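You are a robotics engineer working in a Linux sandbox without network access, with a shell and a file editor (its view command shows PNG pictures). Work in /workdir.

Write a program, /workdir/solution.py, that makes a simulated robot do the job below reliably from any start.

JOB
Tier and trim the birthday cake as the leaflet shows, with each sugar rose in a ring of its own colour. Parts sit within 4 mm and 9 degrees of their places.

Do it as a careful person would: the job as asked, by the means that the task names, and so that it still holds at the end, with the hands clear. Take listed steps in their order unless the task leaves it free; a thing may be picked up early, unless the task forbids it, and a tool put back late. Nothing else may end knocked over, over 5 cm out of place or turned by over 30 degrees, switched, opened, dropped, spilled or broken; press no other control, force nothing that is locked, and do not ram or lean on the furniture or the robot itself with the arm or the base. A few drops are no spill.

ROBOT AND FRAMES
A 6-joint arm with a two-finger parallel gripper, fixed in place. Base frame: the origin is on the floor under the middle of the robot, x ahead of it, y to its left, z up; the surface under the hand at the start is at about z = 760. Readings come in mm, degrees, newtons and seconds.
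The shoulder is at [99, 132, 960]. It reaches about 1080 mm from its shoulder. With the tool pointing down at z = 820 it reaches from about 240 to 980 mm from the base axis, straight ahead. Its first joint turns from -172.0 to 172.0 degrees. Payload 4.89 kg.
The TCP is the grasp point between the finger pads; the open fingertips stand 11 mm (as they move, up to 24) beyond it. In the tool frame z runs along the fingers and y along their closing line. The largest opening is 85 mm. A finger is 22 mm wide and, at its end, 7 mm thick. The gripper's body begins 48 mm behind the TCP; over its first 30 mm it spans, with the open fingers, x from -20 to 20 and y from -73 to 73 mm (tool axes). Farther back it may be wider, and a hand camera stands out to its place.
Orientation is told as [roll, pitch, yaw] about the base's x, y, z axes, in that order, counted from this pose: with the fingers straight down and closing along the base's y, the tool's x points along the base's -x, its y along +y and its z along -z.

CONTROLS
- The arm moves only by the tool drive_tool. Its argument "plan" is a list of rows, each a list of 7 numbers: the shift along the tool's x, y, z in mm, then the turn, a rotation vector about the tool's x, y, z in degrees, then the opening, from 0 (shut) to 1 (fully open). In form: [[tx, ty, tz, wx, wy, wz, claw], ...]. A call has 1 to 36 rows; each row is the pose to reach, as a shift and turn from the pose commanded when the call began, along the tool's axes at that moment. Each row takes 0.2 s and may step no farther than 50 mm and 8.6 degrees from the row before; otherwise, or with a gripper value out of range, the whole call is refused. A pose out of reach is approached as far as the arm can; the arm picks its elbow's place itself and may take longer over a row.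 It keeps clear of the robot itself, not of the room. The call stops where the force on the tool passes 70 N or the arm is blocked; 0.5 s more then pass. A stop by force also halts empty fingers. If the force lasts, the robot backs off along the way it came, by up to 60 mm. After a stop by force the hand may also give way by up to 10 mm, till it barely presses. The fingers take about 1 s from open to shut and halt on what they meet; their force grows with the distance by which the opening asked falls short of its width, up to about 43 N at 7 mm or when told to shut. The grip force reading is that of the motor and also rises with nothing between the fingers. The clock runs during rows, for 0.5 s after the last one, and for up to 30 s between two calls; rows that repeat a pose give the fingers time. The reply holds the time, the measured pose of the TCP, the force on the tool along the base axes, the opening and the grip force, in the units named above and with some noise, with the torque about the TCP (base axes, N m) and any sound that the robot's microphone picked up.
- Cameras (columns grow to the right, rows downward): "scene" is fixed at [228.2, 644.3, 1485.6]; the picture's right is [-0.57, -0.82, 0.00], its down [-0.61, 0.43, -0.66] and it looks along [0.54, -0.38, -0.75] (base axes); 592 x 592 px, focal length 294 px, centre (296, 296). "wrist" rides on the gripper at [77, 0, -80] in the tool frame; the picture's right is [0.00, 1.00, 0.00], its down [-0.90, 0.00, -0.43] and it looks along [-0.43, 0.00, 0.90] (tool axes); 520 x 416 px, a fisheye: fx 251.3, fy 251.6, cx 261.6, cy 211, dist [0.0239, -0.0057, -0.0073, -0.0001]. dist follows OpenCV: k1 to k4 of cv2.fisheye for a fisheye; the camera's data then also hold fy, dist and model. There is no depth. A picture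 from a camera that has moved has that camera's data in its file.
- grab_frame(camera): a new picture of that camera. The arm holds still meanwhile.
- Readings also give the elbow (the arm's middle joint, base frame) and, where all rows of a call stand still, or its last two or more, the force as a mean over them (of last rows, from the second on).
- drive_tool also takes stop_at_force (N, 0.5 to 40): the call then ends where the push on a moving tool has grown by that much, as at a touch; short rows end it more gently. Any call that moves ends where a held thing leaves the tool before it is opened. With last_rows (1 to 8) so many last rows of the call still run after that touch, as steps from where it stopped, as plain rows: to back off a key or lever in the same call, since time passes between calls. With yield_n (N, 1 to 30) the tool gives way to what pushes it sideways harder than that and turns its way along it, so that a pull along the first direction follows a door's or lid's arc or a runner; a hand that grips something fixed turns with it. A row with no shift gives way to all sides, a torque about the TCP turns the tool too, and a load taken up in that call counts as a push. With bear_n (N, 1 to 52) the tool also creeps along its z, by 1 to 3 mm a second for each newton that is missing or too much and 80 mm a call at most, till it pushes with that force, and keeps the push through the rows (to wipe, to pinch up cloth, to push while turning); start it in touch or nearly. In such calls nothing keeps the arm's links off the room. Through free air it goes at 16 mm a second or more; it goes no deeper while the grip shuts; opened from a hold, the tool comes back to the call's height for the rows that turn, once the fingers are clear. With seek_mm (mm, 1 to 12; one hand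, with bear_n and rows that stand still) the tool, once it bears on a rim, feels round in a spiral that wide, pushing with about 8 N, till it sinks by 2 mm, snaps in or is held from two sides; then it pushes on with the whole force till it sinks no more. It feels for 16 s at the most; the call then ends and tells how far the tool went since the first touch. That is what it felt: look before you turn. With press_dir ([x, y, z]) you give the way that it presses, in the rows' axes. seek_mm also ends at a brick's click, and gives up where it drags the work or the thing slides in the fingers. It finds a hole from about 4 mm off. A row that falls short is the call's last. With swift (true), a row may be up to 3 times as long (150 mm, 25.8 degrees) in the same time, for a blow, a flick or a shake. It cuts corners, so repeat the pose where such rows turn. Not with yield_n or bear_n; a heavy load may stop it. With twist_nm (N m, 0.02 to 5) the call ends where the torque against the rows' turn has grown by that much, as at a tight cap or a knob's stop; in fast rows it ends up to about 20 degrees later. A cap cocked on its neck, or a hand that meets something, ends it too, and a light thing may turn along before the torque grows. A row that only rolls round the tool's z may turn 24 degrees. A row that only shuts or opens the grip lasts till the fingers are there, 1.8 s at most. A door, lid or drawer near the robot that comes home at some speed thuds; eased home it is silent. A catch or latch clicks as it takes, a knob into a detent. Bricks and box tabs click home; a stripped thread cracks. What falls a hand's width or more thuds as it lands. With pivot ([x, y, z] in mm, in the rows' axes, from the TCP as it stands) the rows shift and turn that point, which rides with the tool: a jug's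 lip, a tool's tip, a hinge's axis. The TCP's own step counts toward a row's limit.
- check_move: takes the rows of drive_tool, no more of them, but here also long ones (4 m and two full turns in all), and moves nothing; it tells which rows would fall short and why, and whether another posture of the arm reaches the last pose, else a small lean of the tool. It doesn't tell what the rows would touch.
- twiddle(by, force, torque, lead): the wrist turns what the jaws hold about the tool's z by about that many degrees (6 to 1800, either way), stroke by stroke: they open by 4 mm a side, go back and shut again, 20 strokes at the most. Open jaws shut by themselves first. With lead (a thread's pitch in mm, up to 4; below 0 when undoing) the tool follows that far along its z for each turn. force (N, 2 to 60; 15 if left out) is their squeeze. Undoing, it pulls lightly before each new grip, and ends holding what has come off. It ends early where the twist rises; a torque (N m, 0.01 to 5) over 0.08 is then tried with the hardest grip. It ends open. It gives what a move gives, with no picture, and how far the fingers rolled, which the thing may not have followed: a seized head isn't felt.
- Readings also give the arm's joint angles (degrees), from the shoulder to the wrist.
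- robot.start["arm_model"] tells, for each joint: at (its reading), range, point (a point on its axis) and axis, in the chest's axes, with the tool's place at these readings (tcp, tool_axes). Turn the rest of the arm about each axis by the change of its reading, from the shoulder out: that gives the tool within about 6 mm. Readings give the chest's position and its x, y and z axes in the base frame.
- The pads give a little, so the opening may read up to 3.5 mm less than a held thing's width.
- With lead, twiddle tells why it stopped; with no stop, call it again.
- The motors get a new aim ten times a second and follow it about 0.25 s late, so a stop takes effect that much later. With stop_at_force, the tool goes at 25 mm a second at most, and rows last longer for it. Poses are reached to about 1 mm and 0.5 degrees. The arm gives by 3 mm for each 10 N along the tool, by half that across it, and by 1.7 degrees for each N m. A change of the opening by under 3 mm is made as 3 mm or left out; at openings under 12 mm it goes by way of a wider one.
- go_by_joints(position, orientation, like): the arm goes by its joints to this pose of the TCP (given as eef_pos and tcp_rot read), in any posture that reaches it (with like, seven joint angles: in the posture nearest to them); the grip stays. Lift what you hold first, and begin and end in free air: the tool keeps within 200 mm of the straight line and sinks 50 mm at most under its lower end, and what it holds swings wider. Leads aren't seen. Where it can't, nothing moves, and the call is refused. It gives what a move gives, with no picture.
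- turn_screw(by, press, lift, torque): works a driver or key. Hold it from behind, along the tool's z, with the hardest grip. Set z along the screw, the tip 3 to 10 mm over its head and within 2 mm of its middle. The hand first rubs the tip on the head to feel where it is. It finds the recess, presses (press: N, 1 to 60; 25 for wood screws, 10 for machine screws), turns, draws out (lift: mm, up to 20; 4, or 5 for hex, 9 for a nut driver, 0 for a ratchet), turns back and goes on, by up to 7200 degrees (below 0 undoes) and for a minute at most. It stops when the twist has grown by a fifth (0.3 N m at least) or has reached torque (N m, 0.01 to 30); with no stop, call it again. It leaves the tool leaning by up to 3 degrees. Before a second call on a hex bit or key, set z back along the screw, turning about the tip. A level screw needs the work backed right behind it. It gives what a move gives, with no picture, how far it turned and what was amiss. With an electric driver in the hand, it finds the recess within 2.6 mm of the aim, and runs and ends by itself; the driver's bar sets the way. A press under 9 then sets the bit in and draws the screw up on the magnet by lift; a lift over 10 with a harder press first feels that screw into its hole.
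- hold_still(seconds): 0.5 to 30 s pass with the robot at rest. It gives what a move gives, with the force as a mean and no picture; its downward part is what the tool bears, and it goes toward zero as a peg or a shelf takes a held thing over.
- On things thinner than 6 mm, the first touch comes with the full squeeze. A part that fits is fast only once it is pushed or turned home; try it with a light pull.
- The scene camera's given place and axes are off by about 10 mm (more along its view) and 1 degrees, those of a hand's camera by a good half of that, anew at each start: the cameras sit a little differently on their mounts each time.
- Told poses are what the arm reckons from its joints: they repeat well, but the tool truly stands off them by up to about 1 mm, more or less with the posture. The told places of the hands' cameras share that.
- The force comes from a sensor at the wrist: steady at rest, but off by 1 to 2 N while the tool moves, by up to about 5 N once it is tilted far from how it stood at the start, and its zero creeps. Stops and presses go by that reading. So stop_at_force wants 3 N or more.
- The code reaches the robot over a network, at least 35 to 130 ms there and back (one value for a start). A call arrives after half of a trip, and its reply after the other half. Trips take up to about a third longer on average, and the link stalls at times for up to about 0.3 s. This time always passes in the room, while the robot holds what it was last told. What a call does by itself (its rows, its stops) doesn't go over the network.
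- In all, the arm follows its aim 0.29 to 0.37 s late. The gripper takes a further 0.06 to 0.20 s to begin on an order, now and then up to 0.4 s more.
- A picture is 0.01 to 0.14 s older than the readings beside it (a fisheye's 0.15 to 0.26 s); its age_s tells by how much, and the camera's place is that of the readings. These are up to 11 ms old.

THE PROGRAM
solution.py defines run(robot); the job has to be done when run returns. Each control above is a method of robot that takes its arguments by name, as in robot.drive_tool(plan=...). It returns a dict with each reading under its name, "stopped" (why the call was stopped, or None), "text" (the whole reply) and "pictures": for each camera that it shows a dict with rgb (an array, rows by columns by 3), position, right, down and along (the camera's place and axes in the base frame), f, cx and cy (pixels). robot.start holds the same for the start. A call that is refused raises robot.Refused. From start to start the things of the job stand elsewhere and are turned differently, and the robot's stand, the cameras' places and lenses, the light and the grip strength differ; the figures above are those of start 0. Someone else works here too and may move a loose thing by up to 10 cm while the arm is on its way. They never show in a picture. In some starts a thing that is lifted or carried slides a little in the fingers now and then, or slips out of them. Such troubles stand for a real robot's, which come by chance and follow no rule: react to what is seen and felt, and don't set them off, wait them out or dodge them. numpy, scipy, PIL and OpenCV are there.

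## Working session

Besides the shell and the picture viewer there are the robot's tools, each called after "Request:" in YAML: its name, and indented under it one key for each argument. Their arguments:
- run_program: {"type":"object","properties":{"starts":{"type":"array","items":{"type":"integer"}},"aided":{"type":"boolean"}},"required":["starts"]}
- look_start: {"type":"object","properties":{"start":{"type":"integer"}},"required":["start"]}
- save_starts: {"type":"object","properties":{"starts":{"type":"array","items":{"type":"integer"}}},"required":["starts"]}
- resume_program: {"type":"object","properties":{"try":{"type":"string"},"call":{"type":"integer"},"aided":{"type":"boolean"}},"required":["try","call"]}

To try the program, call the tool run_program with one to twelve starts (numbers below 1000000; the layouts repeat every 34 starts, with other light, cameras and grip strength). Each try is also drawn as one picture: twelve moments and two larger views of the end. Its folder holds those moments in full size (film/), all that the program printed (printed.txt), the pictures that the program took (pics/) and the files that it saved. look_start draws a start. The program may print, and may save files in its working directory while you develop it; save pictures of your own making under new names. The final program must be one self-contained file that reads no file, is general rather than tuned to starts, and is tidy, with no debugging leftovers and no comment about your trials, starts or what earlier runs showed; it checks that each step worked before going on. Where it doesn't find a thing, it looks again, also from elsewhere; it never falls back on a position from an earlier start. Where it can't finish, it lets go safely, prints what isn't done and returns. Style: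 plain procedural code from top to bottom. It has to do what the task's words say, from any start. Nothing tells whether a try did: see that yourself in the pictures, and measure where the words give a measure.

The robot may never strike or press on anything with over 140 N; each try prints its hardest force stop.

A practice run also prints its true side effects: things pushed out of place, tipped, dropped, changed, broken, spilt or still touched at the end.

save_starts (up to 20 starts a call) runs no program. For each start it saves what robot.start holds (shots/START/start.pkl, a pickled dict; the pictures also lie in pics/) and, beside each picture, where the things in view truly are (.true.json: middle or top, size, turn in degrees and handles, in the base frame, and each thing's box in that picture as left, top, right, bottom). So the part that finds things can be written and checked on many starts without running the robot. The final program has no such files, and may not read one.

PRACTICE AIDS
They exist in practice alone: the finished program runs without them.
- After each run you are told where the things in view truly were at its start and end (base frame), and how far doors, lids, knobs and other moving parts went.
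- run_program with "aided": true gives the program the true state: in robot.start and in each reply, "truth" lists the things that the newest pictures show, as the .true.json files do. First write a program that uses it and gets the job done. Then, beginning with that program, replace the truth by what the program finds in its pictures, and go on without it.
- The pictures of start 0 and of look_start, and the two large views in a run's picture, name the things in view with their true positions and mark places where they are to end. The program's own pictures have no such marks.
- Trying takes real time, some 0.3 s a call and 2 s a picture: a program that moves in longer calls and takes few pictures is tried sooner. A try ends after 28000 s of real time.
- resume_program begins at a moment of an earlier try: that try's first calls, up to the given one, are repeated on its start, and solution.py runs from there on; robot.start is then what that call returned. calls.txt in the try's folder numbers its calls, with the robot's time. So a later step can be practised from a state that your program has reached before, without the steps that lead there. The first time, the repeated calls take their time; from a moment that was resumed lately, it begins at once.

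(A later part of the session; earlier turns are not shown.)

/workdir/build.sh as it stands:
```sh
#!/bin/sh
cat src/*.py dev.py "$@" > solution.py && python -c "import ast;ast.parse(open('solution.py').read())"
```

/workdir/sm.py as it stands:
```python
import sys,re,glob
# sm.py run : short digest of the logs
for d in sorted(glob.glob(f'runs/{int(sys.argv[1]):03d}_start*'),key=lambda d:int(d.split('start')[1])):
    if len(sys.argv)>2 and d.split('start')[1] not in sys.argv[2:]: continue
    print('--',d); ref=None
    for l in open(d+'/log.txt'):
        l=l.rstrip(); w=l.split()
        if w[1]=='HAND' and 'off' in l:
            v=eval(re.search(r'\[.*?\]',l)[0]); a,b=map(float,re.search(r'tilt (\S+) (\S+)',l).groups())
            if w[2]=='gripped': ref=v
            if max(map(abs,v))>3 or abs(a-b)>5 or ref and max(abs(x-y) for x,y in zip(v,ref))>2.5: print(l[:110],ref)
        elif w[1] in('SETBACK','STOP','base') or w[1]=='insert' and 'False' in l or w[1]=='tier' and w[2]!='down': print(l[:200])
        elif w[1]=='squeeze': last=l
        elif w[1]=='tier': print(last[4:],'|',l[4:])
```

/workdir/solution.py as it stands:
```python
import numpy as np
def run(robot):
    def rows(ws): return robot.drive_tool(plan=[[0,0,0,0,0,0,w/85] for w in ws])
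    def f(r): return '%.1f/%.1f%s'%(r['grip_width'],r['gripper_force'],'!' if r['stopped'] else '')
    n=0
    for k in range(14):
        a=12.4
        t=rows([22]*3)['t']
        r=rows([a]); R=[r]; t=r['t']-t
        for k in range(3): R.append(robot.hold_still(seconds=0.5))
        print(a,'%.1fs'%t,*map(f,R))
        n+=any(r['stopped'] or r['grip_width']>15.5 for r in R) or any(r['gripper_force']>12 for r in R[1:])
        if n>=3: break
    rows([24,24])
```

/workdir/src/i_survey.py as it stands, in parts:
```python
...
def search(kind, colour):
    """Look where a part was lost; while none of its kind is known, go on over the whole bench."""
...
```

```bash
cd /workdir && sed -n 140,206p runs/026_start158/log.txt | cut -c1-170 | grep -v " pic"
```

```text
307 search [-8.7, -377.4, 25.0] [[752.0, -106.0, 777.0]]
307 state 166 rose pink
319 == rose pink [39.0, -345.1, 16.8] [0.68, 0.73, 0.02] 0.94 0.83 grip [46.8, 0.0] 6.3 88.93 5.1 False
323 hover 0.67 [np.float32(0.9479135)] [0.0, 0.1, -0.0]
331 grip 5.2 20.8 [0.0, 0.1, 0.4]
331 HAND gripped rose tool off [0.1, 0.3, -0.3] tilt 88.93 88 w 5.2 20.8
334 HAND lifted rose tool off [0.5, 0.0, -0.7] tilt 88.93 88 w 5.2 21.3
334 lay [654.0, -339.4, 792.0, 45.0, -1.1] 0.0
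337 HAND laying rose tool off [0.1, -0.2, -0.2] tilt 89.83 89 w 5.2 21.2
346 state 186 rose pink
356 == rose pink [-40.0, -559.8, 10.1] [0.68, 0.7, 0.21] 0.74 0.64 grip [46.1, -60.0] 27.2 17.67 4.91 True
365 hover 0.11 [np.float32(0.62156403)] [-0.3, -0.1, 0.3]
373 grip 26.5 16.2 [0.1, 0.5, 0.1]
373 HAND gripped rose tool off [2.4, -0.1, -1.3] tilt 77.67 88 w 26.5 16.2
376 HAND lifted rose tool off [2.2, 0.4, -0.6] tilt 77.57 88 w 26.5 16.4
376 seat [761.6, 160.4, 873.3, 45.0, 17.4] 1.5
381 HAND over rose tool off [2.6, 0.2, -1.2] tilt 0.2 10 w 26.5 16.3
381 HAND slide rose tool off [2.6, 0.2, -1.2] tilt 0.2 10 w 26.5 16.3
381 slide -0.62 0.31
388 insert [0.0, 0.0] True 26.64 [-0.8, 0.0, 0.1]
391 insert [0.0, 0.0] True 23.94 [-0.5, -0.6, 1.1]
392 insert [0.0, 0.0] True 22.94 [-0.4, -0.6, 0.9]
394 insert [0.0, 0.0] True 20.94 [-0.2, -0.8, 0.3]
396 insert [0.0, 0.0] True 18.44 [-1.1, 0.4, 4.3]
399 HAND slide rose tool off [3.1, -0.3, -2.7] tilt 0.37 19 w 26.5 14.0
399 slide -2.41 0.39
404 insert [2.1, 2.1] True 27.15 [-0.2, -0.6, 0.4]
406 insert [2.1, 2.1] True 23.95 [-0.1, 0.3, -0.1]
409 insert [2.1, 2.1] True 21.65 [0.1, -0.0, -0.1]
411 insert [2.1, 2.1] True 19.45 [-0.7, -0.3, 2.1]
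412 insert [2.1, 2.1] True 17.95 [-0.5, 0.2, 3.1]
414 HAND slide rose tool off [6.0, -0.1, -3.1] tilt 0.2 26 w 26.5 14.6
414 slide -1.46 0.33
420 insert [-2.1, -2.1] True 26.95 [-0.6, -0.2, 0.8]
422 insert [-2.1, -2.1] True 23.65 [0.2, 0.7, 0.1]
424 insert [-2.1, -2.1] True 21.65 [0.3, 0.2, 0.1]
426 insert [-2.1, -2.1] True 19.05 [0.0, 0.2, 0.3]
428 insert [-2.1, -2.1] True 17.35 [-0.6, 0.1, 2.1]
429 insert [-2.1, -2.1] False 15.85 [-0.1, 0.2, 0.4]
432 HAND slide rose tool off [6.4, 0.0, -5.2] tilt 0.14 31 w 26.5 14.0
432 slide 3.21 0.22
438 insert [0.0, 0.0] True 26.45 [-0.1, 0.1, -0.4]
440 insert [0.0, 0.0] True 23.95 [-0.5, 0.7, 0.3]
441 insert [0.0, 0.0] True 21.75 [-0.1, 0.7, 0.1]
443 insert [0.0, 0.0] True 18.25 [-0.3, -0.1, 0.2]
445 insert [0.0, 0.0] True 16.65 [-0.0, 0.2, 0.1]
```

```bash
cd /workdir && ./build.sh && wc solution.py
```

```text
 1694 10341 83298 solution.py
```

Request:
run_program:
  starts: [150,153,157,144,171,172,175,177,179,181,183,185]
  aided: true

```text
start 150: the program ran to its end; ended at 1405 s after 785 calls; force stops 0; side effects: none; picture: runs/041_start150/film.png
truly, at the start (base frame, mm): bottom cake tier middle [600.0, 337.0, 803.0], turned -91.0 degrees; sugar rose middle [502.0, 130.0, 789.0], turned -91.0 degrees; sugar rose middle [501.0, 22.0, 789.0], turned -91.0 degrees; sugar rose middle [785.0, -7.0, 780.0], turned -179.0 degrees; sugar rose middle [614.0, -1.0, 784.0], turned 127.0 degrees; sugar rose middle [469.0, 77.0, 784.0], turned 31.0 degrees; sugar rose middle [461.0, -12.0, 777.0], turned -89.0 degrees; sugar rose middle [557.0, 129.0, 789.0], turned -91.0 degrees; sugar rose middle [586.0, -46.0, 784.0], turned -161.0 degrees; cake pillar middle [701.0, 708.0, 819.0], turned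 -93.0 degrees; cake pillar middle [699.0, 652.0, 819.0], turned -93.0 degrees; cake pillar middle [696.0, 597.0, 819.0], turned -93.0 degrees; cake pillar middle [693.0, 541.0, 819.0], turned -93.0 degrees; top cake tier middle [536.0, 677.0, 812.0], turned -37.0 degrees; cake bell middle [649.0, 41.0, 789.0], turned 43.0 degrees; cake candle middle [692.0, 127.0, 807.0], turned -91.0 degrees
truly, at the end (base frame, mm): bottom cake tier middle [599.0, 337.0, 803.0], turned -91.0 degrees; sugar rose middle [537.0, 402.0, 846.0], turned -91.0 degrees; sugar rose middle [536.0, 276.0, 846.0], turned -90.0 degrees; sugar rose middle [664.0, 401.0, 846.0], turned 120.0 degrees; sugar rose middle [663.0, 273.0, 846.0], turned 130.0 degrees; sugar rose middle [601.0, 428.0, 846.0], turned 44.0 degrees; sugar rose middle [690.0, 337.0, 846.0], turned -105.0 degrees; sugar rose middle [509.0, 338.0, 846.0], turned -90.0 degrees; sugar rose middle [599.0, 247.0, 846.0], turned -159.0 degrees; cake pillar middle [567.0, 371.0, 849.0], turned -91.0 degrees; cake pillar middle [566.0, 306.0, 849.0], turned -94.0 degrees; cake pillar middle [631.0, 305.0, 849.0], turned -90.0 degrees; top cake tier middle [599.0, 338.0, 940.0], turned -1.0 degrees; cake bell middle [598.0, 339.0, 981.0], turned 45.0 degrees; cake candle middle [569.0, 369.0, 979.0], turned -119.0 degrees; cake candle middle [627.0, 309.0, 979.0], turned -31.0 degrees
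Setback: the bell does not go into its seat.
The cake is tiered and trimmed.

start 153: the program ran to its end; ended at 1269 s after 692 calls; force stops 0; side effects: none; picture: runs/041_start153/film.png
truly, at the start (base frame, mm): bottom cake tier middle [670.0, 266.0, 803.0], turned -91.0 degrees; sugar rose middle [573.0, 59.0, 789.0], turned -91.0 degrees; sugar rose middle [571.0, -49.0, 789.0], turned -91.0 degrees; sugar rose middle [498.0, 5.0, 780.0], turned -138.0 degrees; sugar rose middle [865.0, -127.0, 780.0], turned 122.0 degrees; sugar rose middle [856.0, -23.0, 780.0], turned 109.0 degrees; sugar rose middle [678.0, -95.0, 784.0], turned 97.0 degrees; sugar rose middle [628.0, 58.0, 789.0], turned -91.0 degrees; sugar rose middle [626.0, -50.0, 789.0], turned -91.0 degrees; cake pillar middle [770.0, 640.0, 819.0], turned -91.0 degrees; cake pillar middle [769.0, 584.0, 819.0], turned -91.0 degrees; cake pillar middle [768.0, 528.0, 819.0], turned -91.0 degrees; cake pillar middle [768.0, 472.0, 819.0], turned -91.0 degrees; top cake tier middle [584.0, 592.0, 812.0], turned 158.0 degrees; cake bell middle [695.0, -23.0, 789.0], turned -91.0 degrees; cake candle middle [763.0, 57.0, 807.0], turned -91.0 degrees
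truly, at the end (base frame, mm): bottom cake tier middle [670.0, 266.0, 803.0], turned -91.0 degrees; sugar rose middle [733.0, 204.0, 846.0], turned -91.0 degrees; sugar rose middle [608.0, 332.0, 846.0], turned -90.0 degrees; sugar rose middle [735.0, 330.0, 846.0], turned 60.0 degrees; sugar rose middle [606.0, 205.0, 846.0], turned 120.0 degrees; sugar rose middle [668.0, 178.0, 846.0], turned 111.0 degrees; sugar rose middle [670.0, 358.0, 846.0], turned 101.0 degrees; sugar rose middle [581.0, 268.0, 846.0], turned -90.0 degrees; sugar rose middle [760.0, 266.0, 846.0], turned -90.0 degrees; cake pillar middle [637.0, 236.0, 849.0], turned -93.0 degrees; cake pillar middle [637.0, 300.0, 849.0], turned -89.0 degrees; cake pillar middle [702.0, 235.0, 849.0], turned -89.0 degrees; top cake tier middle [668.0, 268.0, 940.0], turned 179.0 degrees; cake bell middle [668.0, 267.0, 981.0], turned -90.0 degrees; cake candle middle [698.0, 296.0, 979.0], turned -135.0 degrees; cake candle middle [696.0, 238.0, 979.0], turned -89.0 degrees
The cake is tiered and trimmed.

start 157: the program ran to its end; ended at 1317 s after 755 calls; force stops 0; side effects: none; picture: runs/041_start157/film.png
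truly, at the start (base frame, mm): bottom cake tier middle [706.0, 160.0, 803.0], turned -91.0 degrees; sugar rose middle [608.0, -47.0, 789.0], turned -91.0 degrees; sugar rose middle [607.0, -155.0, 789.0], turned -91.0 degrees; sugar rose middle [739.0, -224.0, 784.0], turned -84.0 degrees; sugar rose middle [875.0, -146.0, 780.0], turned -43.0 degrees; sugar rose middle [547.0, -126.0, 780.0], turned -94.0 degrees; sugar rose middle [606.0, -209.0, 789.0], turned -91.0 degrees; sugar rose middle [663.0, -48.0, 789.0], turned -91.0 degrees; sugar rose middle [556.0, -191.0, 780.0], turned -117.0 degrees; cake pillar middle [805.0, 533.0, 819.0], turned -91.0 degrees; cake pillar middle [805.0, 477.0, 819.0], turned -91.0 degrees; cake pillar middle [804.0, 421.0, 819.0], turned -91.0 degrees; cake pillar middle [803.0, 365.0, 819.0], turned -91.0 degrees; top cake tier middle [606.0, 446.0, 812.0], turned -38.0 degrees; cake bell middle [727.0, -143.0, 789.0], turned -37.0 degrees; cake candle middle [798.0, -50.0, 807.0], turned -91.0 degrees
truly, at the end (base frame, mm): bottom cake tier middle [706.0, 160.0, 803.0], turned -91.0 degrees; sugar rose middle [771.0, 225.0, 846.0], turned -90.0 degrees; sugar rose middle [643.0, 225.0, 846.0], turned -91.0 degrees; sugar rose middle [641.0, 99.0, 846.0], turned 90.0 degrees; sugar rose middle [769.0, 97.0, 846.0], turned -43.0 degrees; sugar rose middle [705.0, 72.0, 846.0], turned -91.0 degrees; sugar rose middle [707.0, 251.0, 846.0], turned -90.0 degrees; sugar rose middle [796.0, 160.0, 846.0], turned -90.0 degrees; sugar rose middle [616.0, 161.0, 846.0], turned -120.0 degrees; cake pillar middle [738.0, 193.0, 849.0], turned -89.0 degrees; cake pillar middle [674.0, 129.0, 849.0], turned -92.0 degrees; cake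 pillar middle [674.0, 195.0, 849.0], turned -90.0 degrees; cake pillar middle [737.0, 129.0, 849.0], turned -91.0 degrees; top cake tier middle [706.0, 161.0, 940.0], turned -91.0 degrees; cake bell middle [706.0, 162.0, 981.0], turned -36.0 degrees; cake candle middle [677.0, 191.0, 979.0], turned -88.0 degrees
Setback: the rose does not go into its seat.
The cake is tiered and trimmed.

start 144: the program ran to its end; ended at 1218 s after 672 calls; force stops 0; side effects: none; picture: runs/041_start144/film.png
truly, at the start (base frame, mm): bottom cake tier middle [564.0, 301.0, 803.0], turned -91.0 degrees; sugar rose middle [474.0, 95.0, 789.0], turned -93.0 degrees; sugar rose middle [438.0, 2.0, 784.0], turned 28.0 degrees; sugar rose middle [526.0, 38.0, 789.0], turned -93.0 degrees; sugar rose middle [607.0, -66.0, 784.0], turned -157.0 degrees; sugar rose middle [471.0, 41.0, 789.0], turned -93.0 degrees; sugar rose middle [776.0, 15.0, 780.0], turned -81.0 degrees; sugar rose middle [529.0, 92.0, 789.0], turned -93.0 degrees; sugar rose middle [523.0, -16.0, 789.0], turned -93.0 degrees; cake pillar middle [664.0, 675.0, 819.0], turned -91.0 degrees; cake pillar middle [663.0, 619.0, 819.0], turned -91.0 degrees; cake pillar middle [662.0, 563.0, 819.0], turned -91.0 degrees; cake pillar middle [662.0, 507.0, 819.0], turned -91.0 degrees; top cake tier middle [507.0, 649.0, 812.0], turned 15.0 degrees; cake bell middle [592.0, 7.0, 789.0], turned -93.0 degrees; cake candle middle [664.0, 85.0, 807.0], turned -93.0 degrees
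truly, at the end (base frame, mm): bottom cake tier middle [564.0, 301.0, 803.0], turned -91.0 degrees; sugar rose middle [501.0, 366.0, 846.0], turned -91.0 degrees; sugar rose middle [626.0, 238.0, 846.0], turned 26.0 degrees; sugar rose middle [500.0, 240.0, 846.0], turned -93.0 degrees; sugar rose middle [628.0, 364.0, 846.0], turned -159.0 degrees; sugar rose middle [563.0, 212.0, 846.0], turned -91.0 degrees; sugar rose middle [654.0, 301.0, 846.0], turned 136.0 degrees; sugar rose middle [565.0, 392.0, 846.0], turned -91.0 degrees; sugar rose middle [475.0, 303.0, 846.0], turned -94.0 degrees; cake pillar middle [533.0, 336.0, 849.0], turned -90.0 degrees; cake pillar middle [532.0, 271.0, 849.0], turned -91.0 degrees; cake pillar middle [596.0, 270.0, 849.0], turned -92.0 degrees; top cake tier middle [565.0, 303.0, 940.0], turned -1.0 degrees; cake bell middle [563.0, 303.0, 981.0], turned -91.0 degrees; cake candle middle [535.0, 332.0, 979.0], turned -90.0 degrees; cake candle middle [534.0, 274.0, 979.0], turned -92.0 degrees
The cake is tiered and trimmed.

start 171: the program ran to its end; ended at 1227 s after 670 calls; force stops 0; side effects: none; picture: runs/041_start171/film.png
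truly, at the start (base frame, mm): bottom cake tier middle [599.0, 337.0, 803.0], turned -91.0 degrees; sugar rose middle [502.0, 130.0, 789.0], turned -91.0 degrees; sugar rose middle [501.0, 22.0, 789.0], turned -91.0 degrees; sugar rose middle [649.0, -46.0, 784.0], turned 87.0 degrees; sugar rose middle [783.0, 39.0, 780.0], turned 142.0 degrees; sugar rose middle [501.0, 76.0, 789.0], turned -91.0 degrees; sugar rose middle [457.0, -7.0, 792.0], turned 89.0 degrees; sugar rose middle [557.0, 129.0, 789.0], turned -91.0 degrees; sugar rose middle [725.0, -10.0, 784.0], turned 80.0 degrees; cake pillar middle [699.0, 710.0, 819.0], turned -91.0 degrees; cake pillar middle [698.0, 654.0, 819.0], turned -91.0 degrees; cake pillar middle [698.0, 598.0, 819.0], turned -91.0 degrees; cake pillar middle [697.0, 542.0, 819.0], turned -91.0 degrees; top cake tier middle [522.0, 676.0, 812.0], turned -81.0 degrees; cake bell middle [627.0, -10.0, 789.0], turned -153.0 degrees; cake candle middle [692.0, 127.0, 807.0], turned -91.0 degrees
truly, at the end (base frame, mm): bottom cake tier middle [599.0, 337.0, 803.0], turned -91.0 degrees; sugar rose middle [664.0, 402.0, 846.0], turned -91.0 degrees; sugar rose middle [537.0, 403.0, 846.0], turned -90.0 degrees; sugar rose middle [663.0, 274.0, 846.0], turned 104.0 degrees; sugar rose middle [536.0, 275.0, 846.0], turned 144.0 degrees; sugar rose middle [689.0, 338.0, 846.0], turned -91.0 degrees; sugar rose middle [598.0, 248.0, 846.0], turned 77.0 degrees; sugar rose middle [600.0, 429.0, 846.0], turned -90.0 degrees; sugar rose middle [509.0, 339.0, 846.0], turned 75.0 degrees; cake pillar middle [567.0, 307.0, 849.0], turned -90.0 degrees; cake pillar middle [567.0, 371.0, 849.0], turned -90.0 degrees; cake pillar middle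 [632.0, 306.0, 849.0], turned -91.0 degrees; top cake tier middle [599.0, 338.0, 940.0], turned -91.0 degrees; cake bell middle [600.0, 338.0, 981.0], turned -150.0 degrees; cake candle middle [570.0, 310.0, 979.0], turned -75.0 degrees; cake candle middle [628.0, 366.0, 979.0], turned -73.0 degrees
The cake is tiered and trimmed.

start 172: the program ran to its end; ended at 1270 s after 725 calls; force stops 0; side effects: none; picture: runs/041_start172/film.png
truly, at the start (base frame, mm): bottom cake tier middle [670.0, 337.0, 803.0], turned -91.0 degrees; sugar rose middle [573.0, 130.0, 789.0], turned -91.0 degrees; sugar rose middle [571.0, 22.0, 789.0], turned -91.0 degrees; sugar rose middle [533.0, 114.0, 777.0], turned -89.0 degrees; sugar rose middle [842.0, -36.0, 780.0], turned -144.0 degrees; sugar rose middle [572.0, 76.0, 789.0], turned -91.0 degrees; sugar rose middle [481.0, -63.0, 780.0], turned -87.0 degrees; sugar rose middle [628.0, 129.0, 789.0], turned -91.0 degrees; sugar rose middle [843.0, 50.0, 780.0], turned -133.0 degrees; cake pillar middle [770.0, 710.0, 819.0], turned -91.0 degrees; cake pillar middle [769.0, 654.0, 819.0], turned -91.0 degrees; cake pillar middle [769.0, 598.0, 819.0], turned -91.0 degrees; cake pillar middle [768.0, 542.0, 819.0], turned -91.0 degrees; top cake tier middle [629.0, 607.0, 812.0], turned -91.0 degrees; cake bell middle [706.0, -7.0, 789.0], turned -80.0 degrees; cake candle middle [763.0, 127.0, 807.0], turned -91.0 degrees
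truly, at the end (base frame, mm): bottom cake tier middle [670.0, 337.0, 803.0], turned -91.0 degrees; sugar rose middle [608.0, 401.0, 846.0], turned -104.0 degrees; sugar rose middle [607.0, 275.0, 846.0], turned -90.0 degrees; sugar rose middle [735.0, 401.0, 846.0], turned -73.0 degrees; sugar rose middle [733.0, 274.0, 846.0], turned -142.0 degrees; sugar rose middle [671.0, 428.0, 846.0], turned -91.0 degrees; sugar rose middle [669.0, 248.0, 846.0], turned -61.0 degrees; sugar rose middle [760.0, 337.0, 846.0], turned -90.0 degrees; sugar rose middle [580.0, 338.0, 846.0], turned -132.0 degrees; cake pillar middle [702.0, 306.0, 849.0], turned -90.0 degrees; cake pillar middle [637.0, 307.0, 849.0], turned -88.0 degrees; cake pillar middle [638.0, 370.0, 849.0], turned -89.0 degrees; top cake tier middle [669.0, 338.0, 940.0], turned -91.0 degrees; cake bell middle [670.0, 339.0, 981.0], turned -86.0 degrees; cake candle middle [699.0, 368.0, 979.0], turned -46.0 degrees; cake candle middle [640.0, 310.0, 979.0], turned -88.0 degrees
Setback: the rose is not where it was.
Setback: the rose has been moved.
The cake is tiered and trimmed.

start 175: the program ran to its end; ended at 1307 s after 730 calls; force stops 0; side effects: none; picture: runs/041_start175/film.png
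truly, at the start (base frame, mm): bottom cake tier middle [741.0, 195.0, 803.0], turned -91.0 degrees; sugar rose middle [648.0, -26.0, 789.0], turned -89.0 degrees; sugar rose middle [580.0, -218.0, 780.0], turned 178.0 degrees; sugar rose middle [703.0, -80.0, 789.0], turned -89.0 degrees; sugar rose middle [704.0, -188.0, 789.0], turned -89.0 degrees; sugar rose middle [563.0, -97.0, 780.0], turned -151.0 degrees; sugar rose middle [760.0, -171.0, 784.0], turned 48.0 degrees; sugar rose middle [703.0, -26.0, 789.0], turned -89.0 degrees; sugar rose middle [928.0, -137.0, 780.0], turned 66.0 degrees; cake pillar middle [841.0, 569.0, 819.0], turned -91.0 degrees; cake pillar middle [840.0, 513.0, 819.0], turned -91.0 degrees; cake pillar middle [839.0, 457.0, 819.0], turned -91.0 degrees; cake pillar middle [839.0, 401.0, 819.0], turned -91.0 degrees; top cake tier middle [664.0, 549.0, 812.0], turned 31.0 degrees; cake bell middle [790.0, -104.0, 789.0], turned 77.0 degrees; cake candle middle [838.0, -24.0, 807.0], turned -89.0 degrees
truly, at the end (base frame, mm): bottom cake tier middle [741.0, 195.0, 803.0], turned -91.0 degrees; sugar rose middle [677.0, 134.0, 846.0], turned -90.0 degrees; sugar rose middle [805.0, 258.0, 846.0], turned -150.0 degrees; sugar rose middle [677.0, 261.0, 846.0], turned -89.0 degrees; sugar rose middle [804.0, 133.0, 846.0], turned -89.0 degrees; sugar rose middle [739.0, 107.0, 846.0], turned 150.0 degrees; sugar rose middle [652.0, 197.0, 846.0], turned 73.0 degrees; sugar rose middle [742.0, 287.0, 846.0], turned -89.0 degrees; sugar rose middle [832.0, 195.0, 846.0], turned 63.0 degrees; cake pillar middle [710.0, 229.0, 849.0], turned -88.0 degrees; cake pillar middle [709.0, 164.0, 849.0], turned -90.0 degrees; cake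 pillar middle [772.0, 163.0, 849.0], turned -92.0 degrees; top cake tier middle [741.0, 197.0, 940.0], turned 0.0 degrees; cake bell middle [740.0, 197.0, 981.0], turned 77.0 degrees; cake candle middle [770.0, 227.0, 979.0], turned -28.0 degrees; cake candle middle [712.0, 169.0, 979.0], turned -74.0 degrees
Setback: the rose has been moved.
The cake is tiered and trimmed.

start 177: the program ran to its end; ended at 1168 s after 672 calls; force stops 0; side effects: none; picture: runs/041_start177/film.png
truly, at the start (base frame, mm): bottom cake tier middle [635.0, 160.0, 803.0], turned -91.0 degrees; sugar rose middle [535.0, -43.0, 789.0], turned -92.0 degrees; sugar rose middle [491.0, -171.0, 777.0], turned -123.0 degrees; sugar rose middle [822.0, -133.0, 780.0], turned 50.0 degrees; sugar rose middle [630.0, -215.0, 784.0], turned -128.0 degrees; sugar rose middle [498.0, -98.0, 784.0], turned 63.0 degrees; sugar rose middle [529.0, -205.0, 789.0], turned -92.0 degrees; sugar rose middle [590.0, -45.0, 789.0], turned -92.0 degrees; sugar rose middle [586.0, -153.0, 789.0], turned -92.0 degrees; cake pillar middle [735.0, 533.0, 819.0], turned -91.0 degrees; cake pillar middle [734.0, 477.0, 819.0], turned -91.0 degrees; cake pillar middle [733.0, 421.0, 819.0], turned -91.0 degrees; cake pillar middle [732.0, 365.0, 819.0], turned -91.0 degrees; top cake tier middle [565.0, 498.0, 812.0], turned 37.0 degrees; cake bell middle [665.0, -171.0, 789.0], turned 34.0 degrees; cake candle middle [725.0, -51.0, 807.0], turned -92.0 degrees
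truly, at the end (base frame, mm): bottom cake tier middle [635.0, 160.0, 803.0], turned -91.0 degrees; sugar rose middle [699.0, 224.0, 846.0], turned -90.0 degrees; sugar rose middle [572.0, 227.0, 846.0], turned -137.0 degrees; sugar rose middle [697.0, 96.0, 846.0], turned 46.0 degrees; sugar rose middle [571.0, 99.0, 846.0], turned -131.0 degrees; sugar rose middle [725.0, 159.0, 846.0], turned 63.0 degrees; sugar rose middle [636.0, 251.0, 846.0], turned -93.0 degrees; sugar rose middle [633.0, 71.0, 846.0], turned -90.0 degrees; sugar rose middle [544.0, 163.0, 846.0], turned -93.0 degrees; cake pillar middle [603.0, 194.0, 849.0], turned -90.0 degrees; cake pillar middle [603.0, 129.0, 849.0], turned -91.0 degrees; cake pillar middle [666.0, 128.0, 849.0], turned -89.0 degrees; top cake tier middle [635.0, 161.0, 940.0], turned -1.0 degrees; cake bell middle [634.0, 161.0, 981.0], turned 35.0 degrees; cake candle middle [604.0, 132.0, 979.0], turned -89.0 degrees; cake candle middle [605.0, 190.0, 979.0], turned -78.0 degrees
The cake is tiered and trimmed.

start 179: the program ran to its end; ended at 1350 s after 750 calls; force stops 0; side effects: none; picture: runs/041_start179/film.png
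truly, at the start (base frame, mm): bottom cake tier middle [600.0, 337.0, 803.0], turned -91.0 degrees; sugar rose middle [502.0, 130.0, 789.0], turned -91.0 degrees; sugar rose middle [422.0, 53.0, 780.0], turned 154.0 degrees; sugar rose middle [448.0, -2.0, 780.0], turned 126.0 degrees; sugar rose middle [631.0, -39.0, 784.0], turned -145.0 degrees; sugar rose middle [794.0, 51.0, 780.0], turned 175.0 degrees; sugar rose middle [416.0, -27.0, 780.0], turned -127.0 degrees; sugar rose middle [557.0, 129.0, 789.0], turned -91.0 degrees; sugar rose middle [777.0, -48.0, 780.0], turned -20.0 degrees; cake pillar middle [699.0, 710.0, 819.0], turned -91.0 degrees; cake pillar middle [699.0, 654.0, 819.0], turned -91.0 degrees; cake pillar middle [698.0, 598.0, 819.0], turned -91.0 degrees; cake pillar middle [697.0, 542.0, 819.0], turned -91.0 degrees; top cake tier middle [558.0, 607.0, 812.0], turned -91.0 degrees; cake bell middle [612.0, 21.0, 789.0], turned 175.0 degrees; cake candle middle [692.0, 127.0, 807.0], turned -91.0 degrees
truly, at the end (base frame, mm): bottom cake tier middle [600.0, 337.0, 803.0], turned -91.0 degrees; sugar rose middle [537.0, 403.0, 846.0], turned -91.0 degrees; sugar rose middle [663.0, 401.0, 846.0], turned -171.0 degrees; sugar rose middle [535.0, 276.0, 846.0], turned 127.0 degrees; sugar rose middle [662.0, 274.0, 846.0], turned -142.0 degrees; sugar rose middle [510.0, 340.0, 846.0], turned 174.0 degrees; sugar rose middle [689.0, 337.0, 846.0], turned 180.0 degrees; sugar rose middle [601.0, 428.0, 846.0], turned -91.0 degrees; sugar rose middle [598.0, 249.0, 846.0], turned -22.0 degrees; cake pillar middle [566.0, 307.0, 849.0], turned -90.0 degrees; cake pillar middle [631.0, 306.0, 849.0], turned -90.0 degrees; top cake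 tier middle [600.0, 337.0, 940.0], turned -91.0 degrees; cake bell middle [601.0, 338.0, 981.0], turned 177.0 degrees; cake candle middle [570.0, 309.0, 979.0], turned -104.0 degrees; cake candle middle [629.0, 308.0, 979.0], turned -33.0 degrees; cake candle middle [630.0, 366.0, 979.0], turned -46.0 degrees
The cake is tiered and trimmed.

start 181: the program ran to its end; ended at 1364 s after 736 calls; force stops 0; side effects: none; picture: runs/041_start181/film.png
truly, at the start (base frame, mm): bottom cake tier middle [600.0, 195.0, 803.0], turned -91.0 degrees; sugar rose middle [502.0, -12.0, 789.0], turned -91.0 degrees; sugar rose middle [501.0, -120.0, 789.0], turned -91.0 degrees; sugar rose middle [556.0, -66.0, 789.0], turned -91.0 degrees; sugar rose middle [802.0, -189.0, 780.0], turned -160.0 degrees; sugar rose middle [456.0, -67.0, 775.0], turned 97.0 degrees; sugar rose middle [460.0, -195.0, 777.0], turned 85.0 degrees; sugar rose middle [557.0, -12.0, 789.0], turned -91.0 degrees; sugar rose middle [595.0, -169.0, 784.0], turned 75.0 degrees; cake pillar middle [699.0, 569.0, 819.0], turned -91.0 degrees; cake pillar middle [698.0, 513.0, 819.0], turned -91.0 degrees; cake pillar middle [698.0, 457.0, 819.0], turned -91.0 degrees; cake pillar middle [697.0, 401.0, 819.0], turned -91.0 degrees; top cake tier middle [521.0, 545.0, 812.0], turned -45.0 degrees; cake bell middle [624.0, -94.0, 789.0], turned -91.0 degrees; cake candle middle [692.0, -14.0, 807.0], turned -91.0 degrees
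truly, at the end (base frame, mm): bottom cake tier middle [600.0, 195.0, 803.0], turned -91.0 degrees; sugar rose middle [662.0, 132.0, 846.0], turned -91.0 degrees; sugar rose middle [535.0, 133.0, 846.0], turned -90.0 degrees; sugar rose middle [536.0, 261.0, 846.0], turned -91.0 degrees; sugar rose middle [664.0, 259.0, 846.0], turned 91.0 degrees; sugar rose middle [510.0, 197.0, 846.0], turned 44.0 degrees; sugar rose middle [690.0, 195.0, 846.0], turned 45.0 degrees; sugar rose middle [600.0, 287.0, 846.0], turned -91.0 degrees; sugar rose middle [599.0, 107.0, 846.0], turned -150.0 degrees; cake pillar middle [568.0, 230.0, 849.0], turned -90.0 degrees; cake pillar middle [567.0, 164.0, 849.0], turned -91.0 degrees; cake pillar middle [631.0, 163.0, 849.0], turned -90.0 degrees; top cake tier middle [599.0, 196.0, 940.0], turned -91.0 degrees; cake bell middle [600.0, 197.0, 981.0], turned -91.0 degrees; cake candle middle [571.0, 226.0, 979.0], turned -12.0 degrees; cake candle middle [570.0, 168.0, 979.0], turned -75.0 degrees
The cake is tiered and trimmed.

start 183: the program ran to its end; ended at 1330 s after 708 calls; force stops 0; side effects: none; picture: runs/041_start183/film.png
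truly, at the start (base frame, mm): bottom cake tier middle [599.0, 337.0, 803.0], turned -91.0 degrees; sugar rose middle [502.0, 130.0, 789.0], turned -91.0 degrees; sugar rose middle [876.0, 8.0, 773.0], turned 103.0 degrees; sugar rose middle [556.0, 75.0, 789.0], turned -91.0 degrees; sugar rose middle [779.0, 15.0, 780.0], turned -167.0 degrees; sugar rose middle [612.0, 39.0, 784.0], turned -73.0 degrees; sugar rose middle [424.0, -39.0, 780.0], turned 169.0 degrees; sugar rose middle [557.0, 129.0, 789.0], turned -91.0 degrees; sugar rose middle [556.0, 21.0, 789.0], turned -91.0 degrees; cake pillar middle [699.0, 710.0, 819.0], turned -91.0 degrees; cake pillar middle [698.0, 654.0, 819.0], turned -91.0 degrees; cake pillar middle [698.0, 598.0, 819.0], turned -91.0 degrees; cake pillar middle [697.0, 542.0, 819.0], turned -91.0 degrees; top cake tier middle [558.0, 607.0, 812.0], turned -91.0 degrees; cake bell middle [615.0, -42.0, 789.0], turned 48.0 degrees; cake candle middle [692.0, 127.0, 807.0], turned -91.0 degrees
truly, at the end (base frame, mm): bottom cake tier middle [599.0, 337.0, 803.0], turned -91.0 degrees; sugar rose middle [537.0, 402.0, 846.0], turned -91.0 degrees; sugar rose middle [534.0, 274.0, 846.0], turned 152.0 degrees; sugar rose middle [665.0, 402.0, 846.0], turned -91.0 degrees; sugar rose middle [661.0, 274.0, 846.0], turned 47.0 degrees; sugar rose middle [598.0, 248.0, 846.0], turned -70.0 degrees; sugar rose middle [690.0, 337.0, 846.0], turned -135.0 degrees; sugar rose middle [601.0, 427.0, 846.0], turned -90.0 degrees; sugar rose middle [510.0, 340.0, 846.0], turned -90.0 degrees; cake pillar middle [567.0, 306.0, 849.0], turned -90.0 degrees; cake pillar middle [631.0, 306.0, 849.0], turned -90.0 degrees; top cake tier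 middle [599.0, 336.0, 940.0], turned -90.0 degrees; cake bell middle [600.0, 337.0, 981.0], turned 45.0 degrees; cake candle middle [571.0, 308.0, 979.0], turned -75.0 degrees; cake candle middle [628.0, 308.0, 979.0], turned 175.0 degrees; cake candle middle [570.0, 366.0, 979.0], turned -11.0 degrees
The cake is tiered and trimmed.

start 185: the program ran to its end; ended at 1557 s after 806 calls; force stops 0; side effects: none; picture: runs/041_start185/film.png
truly, at the start (base frame, mm): bottom cake tier middle [599.0, 337.0, 803.0], turned -91.0 degrees; sugar rose middle [502.0, 130.0, 789.0], turned -91.0 degrees; sugar rose middle [763.0, -122.0, 780.0], turned -128.0 degrees; sugar rose middle [420.0, -50.0, 780.0], turned -12.0 degrees; sugar rose middle [446.0, 103.0, 780.0], turned 169.0 degrees; sugar rose middle [447.0, 4.0, 780.0], turned -167.0 degrees; sugar rose middle [601.0, -45.0, 784.0], turned -58.0 degrees; sugar rose middle [557.0, 129.0, 789.0], turned -91.0 degrees; sugar rose middle [556.0, 21.0, 789.0], turned -91.0 degrees; cake pillar middle [699.0, 710.0, 819.0], turned -91.0 degrees; cake pillar middle [698.0, 654.0, 819.0], turned -91.0 degrees; cake pillar middle [698.0, 598.0, 819.0], turned -91.0 degrees; cake pillar middle [697.0, 542.0, 819.0], turned -91.0 degrees; top cake tier middle [553.0, 712.0, 812.0], turned -133.0 degrees; cake bell middle [790.0, 18.0, 785.0], turned -149.0 degrees; cake candle middle [692.0, 127.0, 807.0], turned -91.0 degrees
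truly, at the end (base frame, mm): bottom cake tier middle [599.0, 337.0, 803.0], turned -91.0 degrees; sugar rose middle [663.0, 273.0, 846.0], turned -91.0 degrees; sugar rose middle [534.0, 276.0, 846.0], turned -163.0 degrees; sugar rose middle [664.0, 401.0, 846.0], turned -30.0 degrees; sugar rose middle [537.0, 402.0, 846.0], turned 163.0 degrees; sugar rose middle [690.0, 337.0, 846.0], turned -167.0 degrees; sugar rose middle [598.0, 248.0, 846.0], turned -46.0 degrees; sugar rose middle [601.0, 427.0, 846.0], turned -90.0 degrees; sugar rose middle [509.0, 340.0, 846.0], turned -76.0 degrees; cake pillar middle [568.0, 371.0, 849.0], turned -90.0 degrees; cake pillar middle [567.0, 306.0, 849.0], turned -89.0 degrees; cake pillar middle [631.0, 305.0, 849.0], turned -92.0 degrees; top cake tier middle [599.0, 337.0, 940.0], turned -91.0 degrees; cake bell middle [599.0, 338.0, 981.0], turned -149.0 degrees; cake candle middle [570.0, 368.0, 979.0], turned -10.0 degrees; cake candle middle [627.0, 309.0, 979.0], turned -87.0 degrees
Setback: there is no room to grip the bell.
Setback: the bell is not where it was.
Setback: the bell is not where it was.
The cake is tiered and trimmed.
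```

```bash
cd /workdir; python sm.py 41 | cut -c1-150 | head -150
```

```text
-- runs/041_start144
137 HAND over rose tool off [0.3, 0.2, -2.5] tilt 0.1 0 w 26.3 41.1 [0.5, 1.1, 0.1]
137 HAND slide rose tool off [0.3, 0.2, -2.5] tilt 0.1 0 w 26.3 41.1 [0.5, 1.1, 0.1]
359 HAND lifted rose tool off [-1.6, 0.1, -3.4] tilt 89.24 88 w 26.3 41.1 [0.6, 0.6, 0.4]
365 HAND over rose tool off [-0.3, -0.7, -3.3] tilt 0.2 1 w 26.3 41.0 [0.6, 0.6, 0.4]
365 HAND slide rose tool off [-0.3, -0.7, -3.3] tilt 0.2 1 w 26.3 41.0 [0.6, 0.6, 0.4]
squeeze 12.3 True 13.7 7.7 | tier down False 7.31
895 tier [-0.0, 0.8, -0.4]
-- runs/041_start150
402 HAND over rose tool off [-1.8, -0.3, -2.9] tilt 0.09 1 w 26.4 36.5 [0.9, -0.3, 0.2]
402 HAND slide rose tool off [-1.8, -0.3, -2.9] tilt 0.09 1 w 26.4 36.5 [0.9, -0.3, 0.2]
squeeze 12.3 True 13.6 6.8 | tier down True 0.84
929 tier [0.2, 0.4, -1.0]
951 HAND lifted bell tool off [0.9, -0.5, 23.1] tilt 0.4 0 w 26.4 32.9 [0.2, -0.4, -1.0]
955 HAND over bell tool off [1.1, -0.7, 23.7] tilt 0.41 0 w 26.4 33.0 [0.2, -0.4, -1.0]
955 HAND slide bell tool off [1.1, -0.7, 23.7] tilt 0.41 0 w 26.4 33.0 [0.2, -0.4, -1.0]
974 insert [0.0, 0.0] False 22.95 [-0.5, 0.4, 2.9]
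976 HAND slide bell tool off [1.3, -0.3, 22.9] tilt 0.1 0 w 26.4 32.8 [0.2, -0.4, -1.0]
992 insert [3.0, 0.0] False 23.05 [0.5, -0.2, -0.3]
995 HAND slide bell tool off [1.7, -0.2, 23.1] tilt 0.0 0 w 26.4 33.4 [0.2, -0.4, -1.0]
1010 insert [-3.0, -0.0] False 23.75 [-0.1, 0.5, 1.0]
1012 HAND slide bell tool off [1.3, -0.7, 23.5] tilt 0.22 1 w 26.4 32.8 [0.2, -0.4, -1.0]
1029 insert [0.0, 0.0] False 23.35 [-0.7, 0.2, 4.0]
1031 HAND slide bell tool off [0.6, -0.5, 23.3] tilt 0.28 0 w 26.4 32.5 [0.2, -0.4, -1.0]
1048 insert [6.0, 0.0] False 23.15 [-1.2, 0.2, 4.0]
1050 HAND slide bell tool off [0.8, 0.4, 23.3] tilt 0.42 1 w 26.4 32.8 [0.2, -0.4, -1.0]
1065 insert [-6.0, -0.0] False 24.95 [0.1, -0.6, 0.6]
1068 SETBACK the bell does not go into its seat
1068 HAND setback bell tool off [0.5, -0.3, 23.8] tilt 0.42 3 w 26.0 32.3 [0.2, -0.4, -1.0]
1076 HAND laying bell tool off [1.2, 0.0, 23.7] tilt 0.28 3 w 26.0 31.7 [0.2, -0.4, -1.0]
1108 HAND over bell tool off [0.9, 0.0, -3.1] tilt 0.1 0 w 28.8 37.2 [0.7, -0.5, -2.9]
1108 HAND slide bell tool off [0.9, 0.0, -3.1] tilt 0.1 0 w 28.8 37.2 [0.7, -0.5, -2.9]
1123 insert [0.0, -0.0] False 25.79 [-1.1, -0.7, 2.0]
-- runs/041_start153
706 insert [2.1, 2.1] False 42.07 [-0.2, -0.4, -0.3]
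744 insert [-0.7, -1.9] False 2.17 [0.1, 0.6, -0.9]
squeeze 12.3 True 13.1 6.6 | tier down False 6.84
942 tier [-0.5, -0.3, -1.0]
-- runs/041_start157
185 HAND gripped rose tool off [0.1, -0.6, 0.7] tilt 98.48 88 w 26.7 37.4 [0.1, -0.6, 0.7]
188 HAND lifted rose tool off [0.6, -0.8, 0.4] tilt 98.28 88 w 26.7 37.8 [0.1, -0.6, 0.7]
194 HAND over rose tool off [-0.5, -0.9, 0.6] tilt 0.22 11 w 26.7 37.9 [0.1, -0.6, 0.7]
194 HAND slide rose tool off [-0.5, -0.9, 0.6] tilt 0.22 11 w 26.7 37.9 [0.1, -0.6, 0.7]
205 insert [0.0, 0.0] False 21.04 [0.4, -0.6, 0.9]
207 HAND slide rose tool off [-0.3, -0.8, 0.7] tilt 0.22 10 w 26.7 37.3 [0.1, -0.6, 0.7]
217 insert [0.8, 2.9] False 21.04 [0.4, -0.0, -0.3]
219 HAND slide rose tool off [-0.7, -0.9, 0.7] tilt 0.43 10 w 26.7 37.5 [0.1, -0.6, 0.7]
235 insert [-0.8, -2.9] False 11.44 [-0.4, -0.3, -0.8]
238 HAND slide rose tool off [-0.3, -0.7, 0.0] tilt 0.46 10 w 26.7 37.1 [0.1, -0.6, 0.7]
248 insert [0.0, 0.0] False 20.94 [0.3, 0.3, -0.2]
250 HAND slide rose tool off [-0.5, -0.2, 0.4] tilt 0.13 9 w 26.7 36.8 [0.1, -0.6, 0.7]
260 insert [1.6, 5.8] False 20.54 [0.0, 0.1, -0.3]
262 HAND slide rose tool off [-1.1, -0.8, 0.1] tilt 0.13 9 w 26.4 36.9 [0.1, -0.6, 0.7]
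278 insert [-1.6, -5.8] False 14.64 [-0.2, 0.3, -0.2]
281 SETBACK the rose does not go into its seat
281 HAND setback rose tool off [-0.7, -0.8, 0.3] tilt 0.13 11 w 26.4 36.5 [0.1, -0.6, 0.7]
289 HAND laying rose tool off [0.1, -0.3, 0.1] tilt 89.78 79 w 26.4 36.2 [0.1, -0.6, 0.7]
squeeze 12.3 True 13.6 10.2 |  tier down True 1.26
1010 tier [-0.1, -0.1, -1.0]
-- runs/041_start171
squeeze 12.3 True 14.4 6.2 | tier down True 1.39
901 tier [0.3, -0.2, -0.6]
-- runs/041_start172
154 insert [0.0, 0.0] False 4.06 [0.2, 0.1, 0.1]
506 SETBACK the rose is not where it was
566 SETBACK the rose has been moved
squeeze 12.3 True 13.9 7.8 | tier down False 6.72
952 tier [-0.3, 0.2, -1.0]
973 HAND lifted bell tool off [1.4, -0.5, -3.3] tilt 0.5 0 w 28.7 30.2 [0.7, -0.0, -2.4]
-- runs/041_start175
559 SETBACK the rose has been moved
squeeze 12.3 True 13.2 8.5 | tier down False 7.96
993 tier [-0.4, 0.0, -0.5]
-- runs/041_start177
789 insert [-0.0, 0.0] False 20.43 [1.3, 2.8, 1.3]
squeeze 12.3 True 14.1 7.1 | tier down True 1.25
855 tier [0.8, -0.1, -0.7]
-- runs/041_start179
125 HAND gripped rose tool off [-1.0, -0.0, 1.4] tilt 100.8 88 w 26.2 36.4 [-1.0, -0.0, 1.4]
128 HAND lifted rose tool off [-0.5, -0.4, 1.5] tilt 100.5 88 w 26.2 36.9 [-1.0, -0.0, 1.4]
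135 HAND over rose tool off [-0.4, -0.7, 1.2] tilt 0.16 13 w 26.2 36.8 [-1.0, -0.0, 1.4]
135 HAND slide rose tool off [-0.4, -0.7, 1.2] tilt 0.16 13 w 26.2 36.8 [-1.0, -0.0, 1.4]
152 HAND slide rose tool off [-1.5, -1.5, -0.2] tilt 0.29 13 w 26.2 36.8 [-1.0, -0.0, 1.4]
167 HAND slide rose tool off [-1.6, -1.5, -0.6] tilt 0.21 13 w 26.2 36.8 [-1.0, -0.0, 1.4]
186 insert [0.8, 2.9] False 9.03 [0.3, 3.1, 0.7]
191 HAND slide rose tool off [-0.6, -0.7, -0.7] tilt 0.12 13 w 26.2 36.7 [-1.0, -0.0, 1.4]
568 insert [0.0, 0.0] False 12.85 [-0.9, 0.3, 0.1]
604 insert [-0.9, -2.3] False 10.75 [0.3, -0.3, 0.3]
squeeze 12.3 True 13.6 7.1 |  tier down True 1.11
1020 tier [0.2, -0.2, -0.8]
-- runs/041_start181
359 HAND gripped rose tool off [-0.3, 0.2, -1.3] tilt 89.8 96 w 26.5 21.4 [-0.3, 0.2, -1.3]
362 HAND lifted rose tool off [-0.5, -0.1, -0.7] tilt 89.8 96 w 26.5 21.1 [-0.3, 0.2, -1.3]
367 HAND laying rose tool off [-0.3, -0.3, -1.0] tilt 90.1 96 w 26.5 21.5 [-0.3, 0.2, -1.3]
 squeeze 12.3 True 14.3 6.5 |  tier down True 1.18
1043 tier [0.3, 0.2, -0.9]
-- runs/041_start183
squeeze 11.7 True 14.0 6.0 | tier down True 1.28
992 tier [0.5, 0.0, -0.9]
-- runs/041_start185
squeeze 12.3 True 14.0 7.5 | tier down True 1.27
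920 tier [-0.3, -1.0, -0.8]
976 SETBACK there is no room to grip the bell
996 SETBACK the bell is not where it was
1094 SETBACK the bell is not where it was
```

```bash
cd /workdir; awk '$1>=920 && $1<=1260' runs/041_start185/log.txt | grep -v " pic\|insert" | cut -c1-190; echo; grep -h -B6 "HAND gripped rose" runs/041_start157/log.txt runs/041_start179/log.txt runs/041_start181/log.txt | grep -v " pic" | grep -B3 "98.48\|100.8\|89.8 96" | cut -c1-170
```

```text
920 tier [-0.3, -1.0, -0.8]
920 state 518 bell brass
931 search [0.2, 0.4, 221.2] []
956 search [120.0, 150.0, 25.0] [[732.0, 554.0, 797.0], [730.0, 641.0, 785.0]]
956 state 531 bell brass
976 SETBACK there is no room to grip the bell
976 state 538 bell brass
996 SETBACK the bell is not where it was
996 state 547 bell brass
1011 search [120.0, 340.0, 25.0] []
1025 search [120.0, 150.0, 25.0] []
1045 search [-90.0, 340.0, 25.0] []
1062 search [-90.0, 150.0, 25.0] [[665.0, 551.0, 793.0]]
1062 state 571 bell brass
1094 SETBACK the bell is not where it was
1094 state 580 bell brass
1111 search [120.0, 340.0, 25.0] []
1126 search [120.0, 150.0, 25.0] []
1143 search [-90.0, 340.0, 25.0] []
1158 search [-90.0, 150.0, 25.0] []
1176 search [0.2, 0.4, 221.2] []
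1202 search [120.0, -150.0, 25.0] []
1222 search [-90.0, -150.0, 25.0] []
1243 search [120.0, -340.0, 25.0] [[791.0, 17.0, 784.0]]
1243 state 629 bell brass
1252 == bell brass [190.6, -321.0, -0.4] [0.0, 0.0, 1.0] 0.86 None grip [30.0, 0.0] 28.4 0.0 11.66 True
1255 hover 0.7 [np.float32(0.9349295)] [0.1, -0.1, 0.2]

170 == rose pink [-42.0, -559.0, 13.4] [0.33, 0.93, -0.15] 0.75 0.64 grip [70.7, -60.0] 27.2 38.48 5.0 True
176 hover 0.55 [np.float32(0.9616409)] [-0.3, -0.2, 0.1]
185 grip 26.7 37.4 [0.7, 0.2, 0.4]
185 HAND gripped rose tool off [0.1, -0.6, 0.7] tilt 98.48 88 w 26.7 37.4
--
109 == rose pink [-40.1, -560.1, 13.4] [-0.28, -0.94, -0.19] 0.85 0.59 grip [-106.8, -70.0] 27.2 30.8 4.74 True
117 hover 0.87 [np.float32(1.0)] [-0.6, 0.1, 0.2]
125 grip 26.2 36.4 [0.4, 0.2, 0.2]
125 HAND gripped rose tool off [-1.0, -0.0, 1.4] tilt 100.8 88 w 26.2 36.4
--
344 == rose yellow [-144.5, -263.7, 13.6] [-1.0, -0.03, 0.0] 0.92 0.83 grip [1.7, -10.0] 27.2 -99.8 3.86 False
350 hover 0.9 [np.float32(1.0)] [0.1, 0.0, -0.1]
359 grip 26.5 21.4 [-0.0, -0.2, -0.1]
359 HAND gripped rose tool off [-0.3, 0.2, -1.3] tilt 89.8 96 w 26.5 21.4
```

```bash
cd /workdir && cat > b1.py <<'EOF'
import glob,re,collections
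rows=[]
for f in sorted(glob.glob('runs/0[12][0-9]_*/log.txt')+glob.glob('runs/041_*/log.txt')):
    if int(f[5:8])<19: continue
    last=None
    for l in open(f):
        w=l.split()
        if len(w)>2 and w[1]=='==' and w[2]=='rose':
            last=eval(re.search(r'\[.*?\]',l)[0])
        if len(w)>3 and w[1:4]==['HAND','gripped','rose'] and 'tilt' in l and last:
            a,b=map(float,re.search(r'tilt (\S+) (\S+)',l).groups())
            if b>30: rows.append((f[5:-8],last,a,b,float(re.search(r' w (\S+)',l)[1])))
print(len(rows))
for name,sel in ('free',lambda r:r[1][1]<-500),('tray',lambda r:r[1][1]>=-500):
    R=[r for r in rows if sel(r)]
    print(name,sorted(collections.Counter(int(r[3]) for r in R).items()))
    for r in R:
        if abs(r[2]-r[3])>5: print('  ',r)
EOF
python b1.py
```

```text
155
free [(64, 1), (88, 74), (89, 2), (180, 1)]
   ('020_start12', [-59.9, -540.1, 12.4], 94.52, 88.0, 26.4)
   ('020_start3', [-60.5, -540.0, 12.7], 93.26, 88.0, 26.4)
   ('026_start158', [-40.0, -559.8, 10.1], 77.67, 88.0, 26.5)
   ('041_start157', [-42.0, -559.0, 13.4], 98.48, 88.0, 26.7)
   ('041_start179', [-40.1, -560.1, 13.4], 100.8, 88.0, 26.2)
tray [(63, 1), (64, 1), (65, 1), (88, 24), (94, 2), (95, 3), (96, 3), (140, 20), (179, 8), (180, 14)]
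   ('023_start112', [-144.3, -230.2, 13.2], 90.53, 96.0, 26.4)
   ('041_start181', [-144.5, -263.7, 13.6], 89.8, 96.0, 26.5)
```

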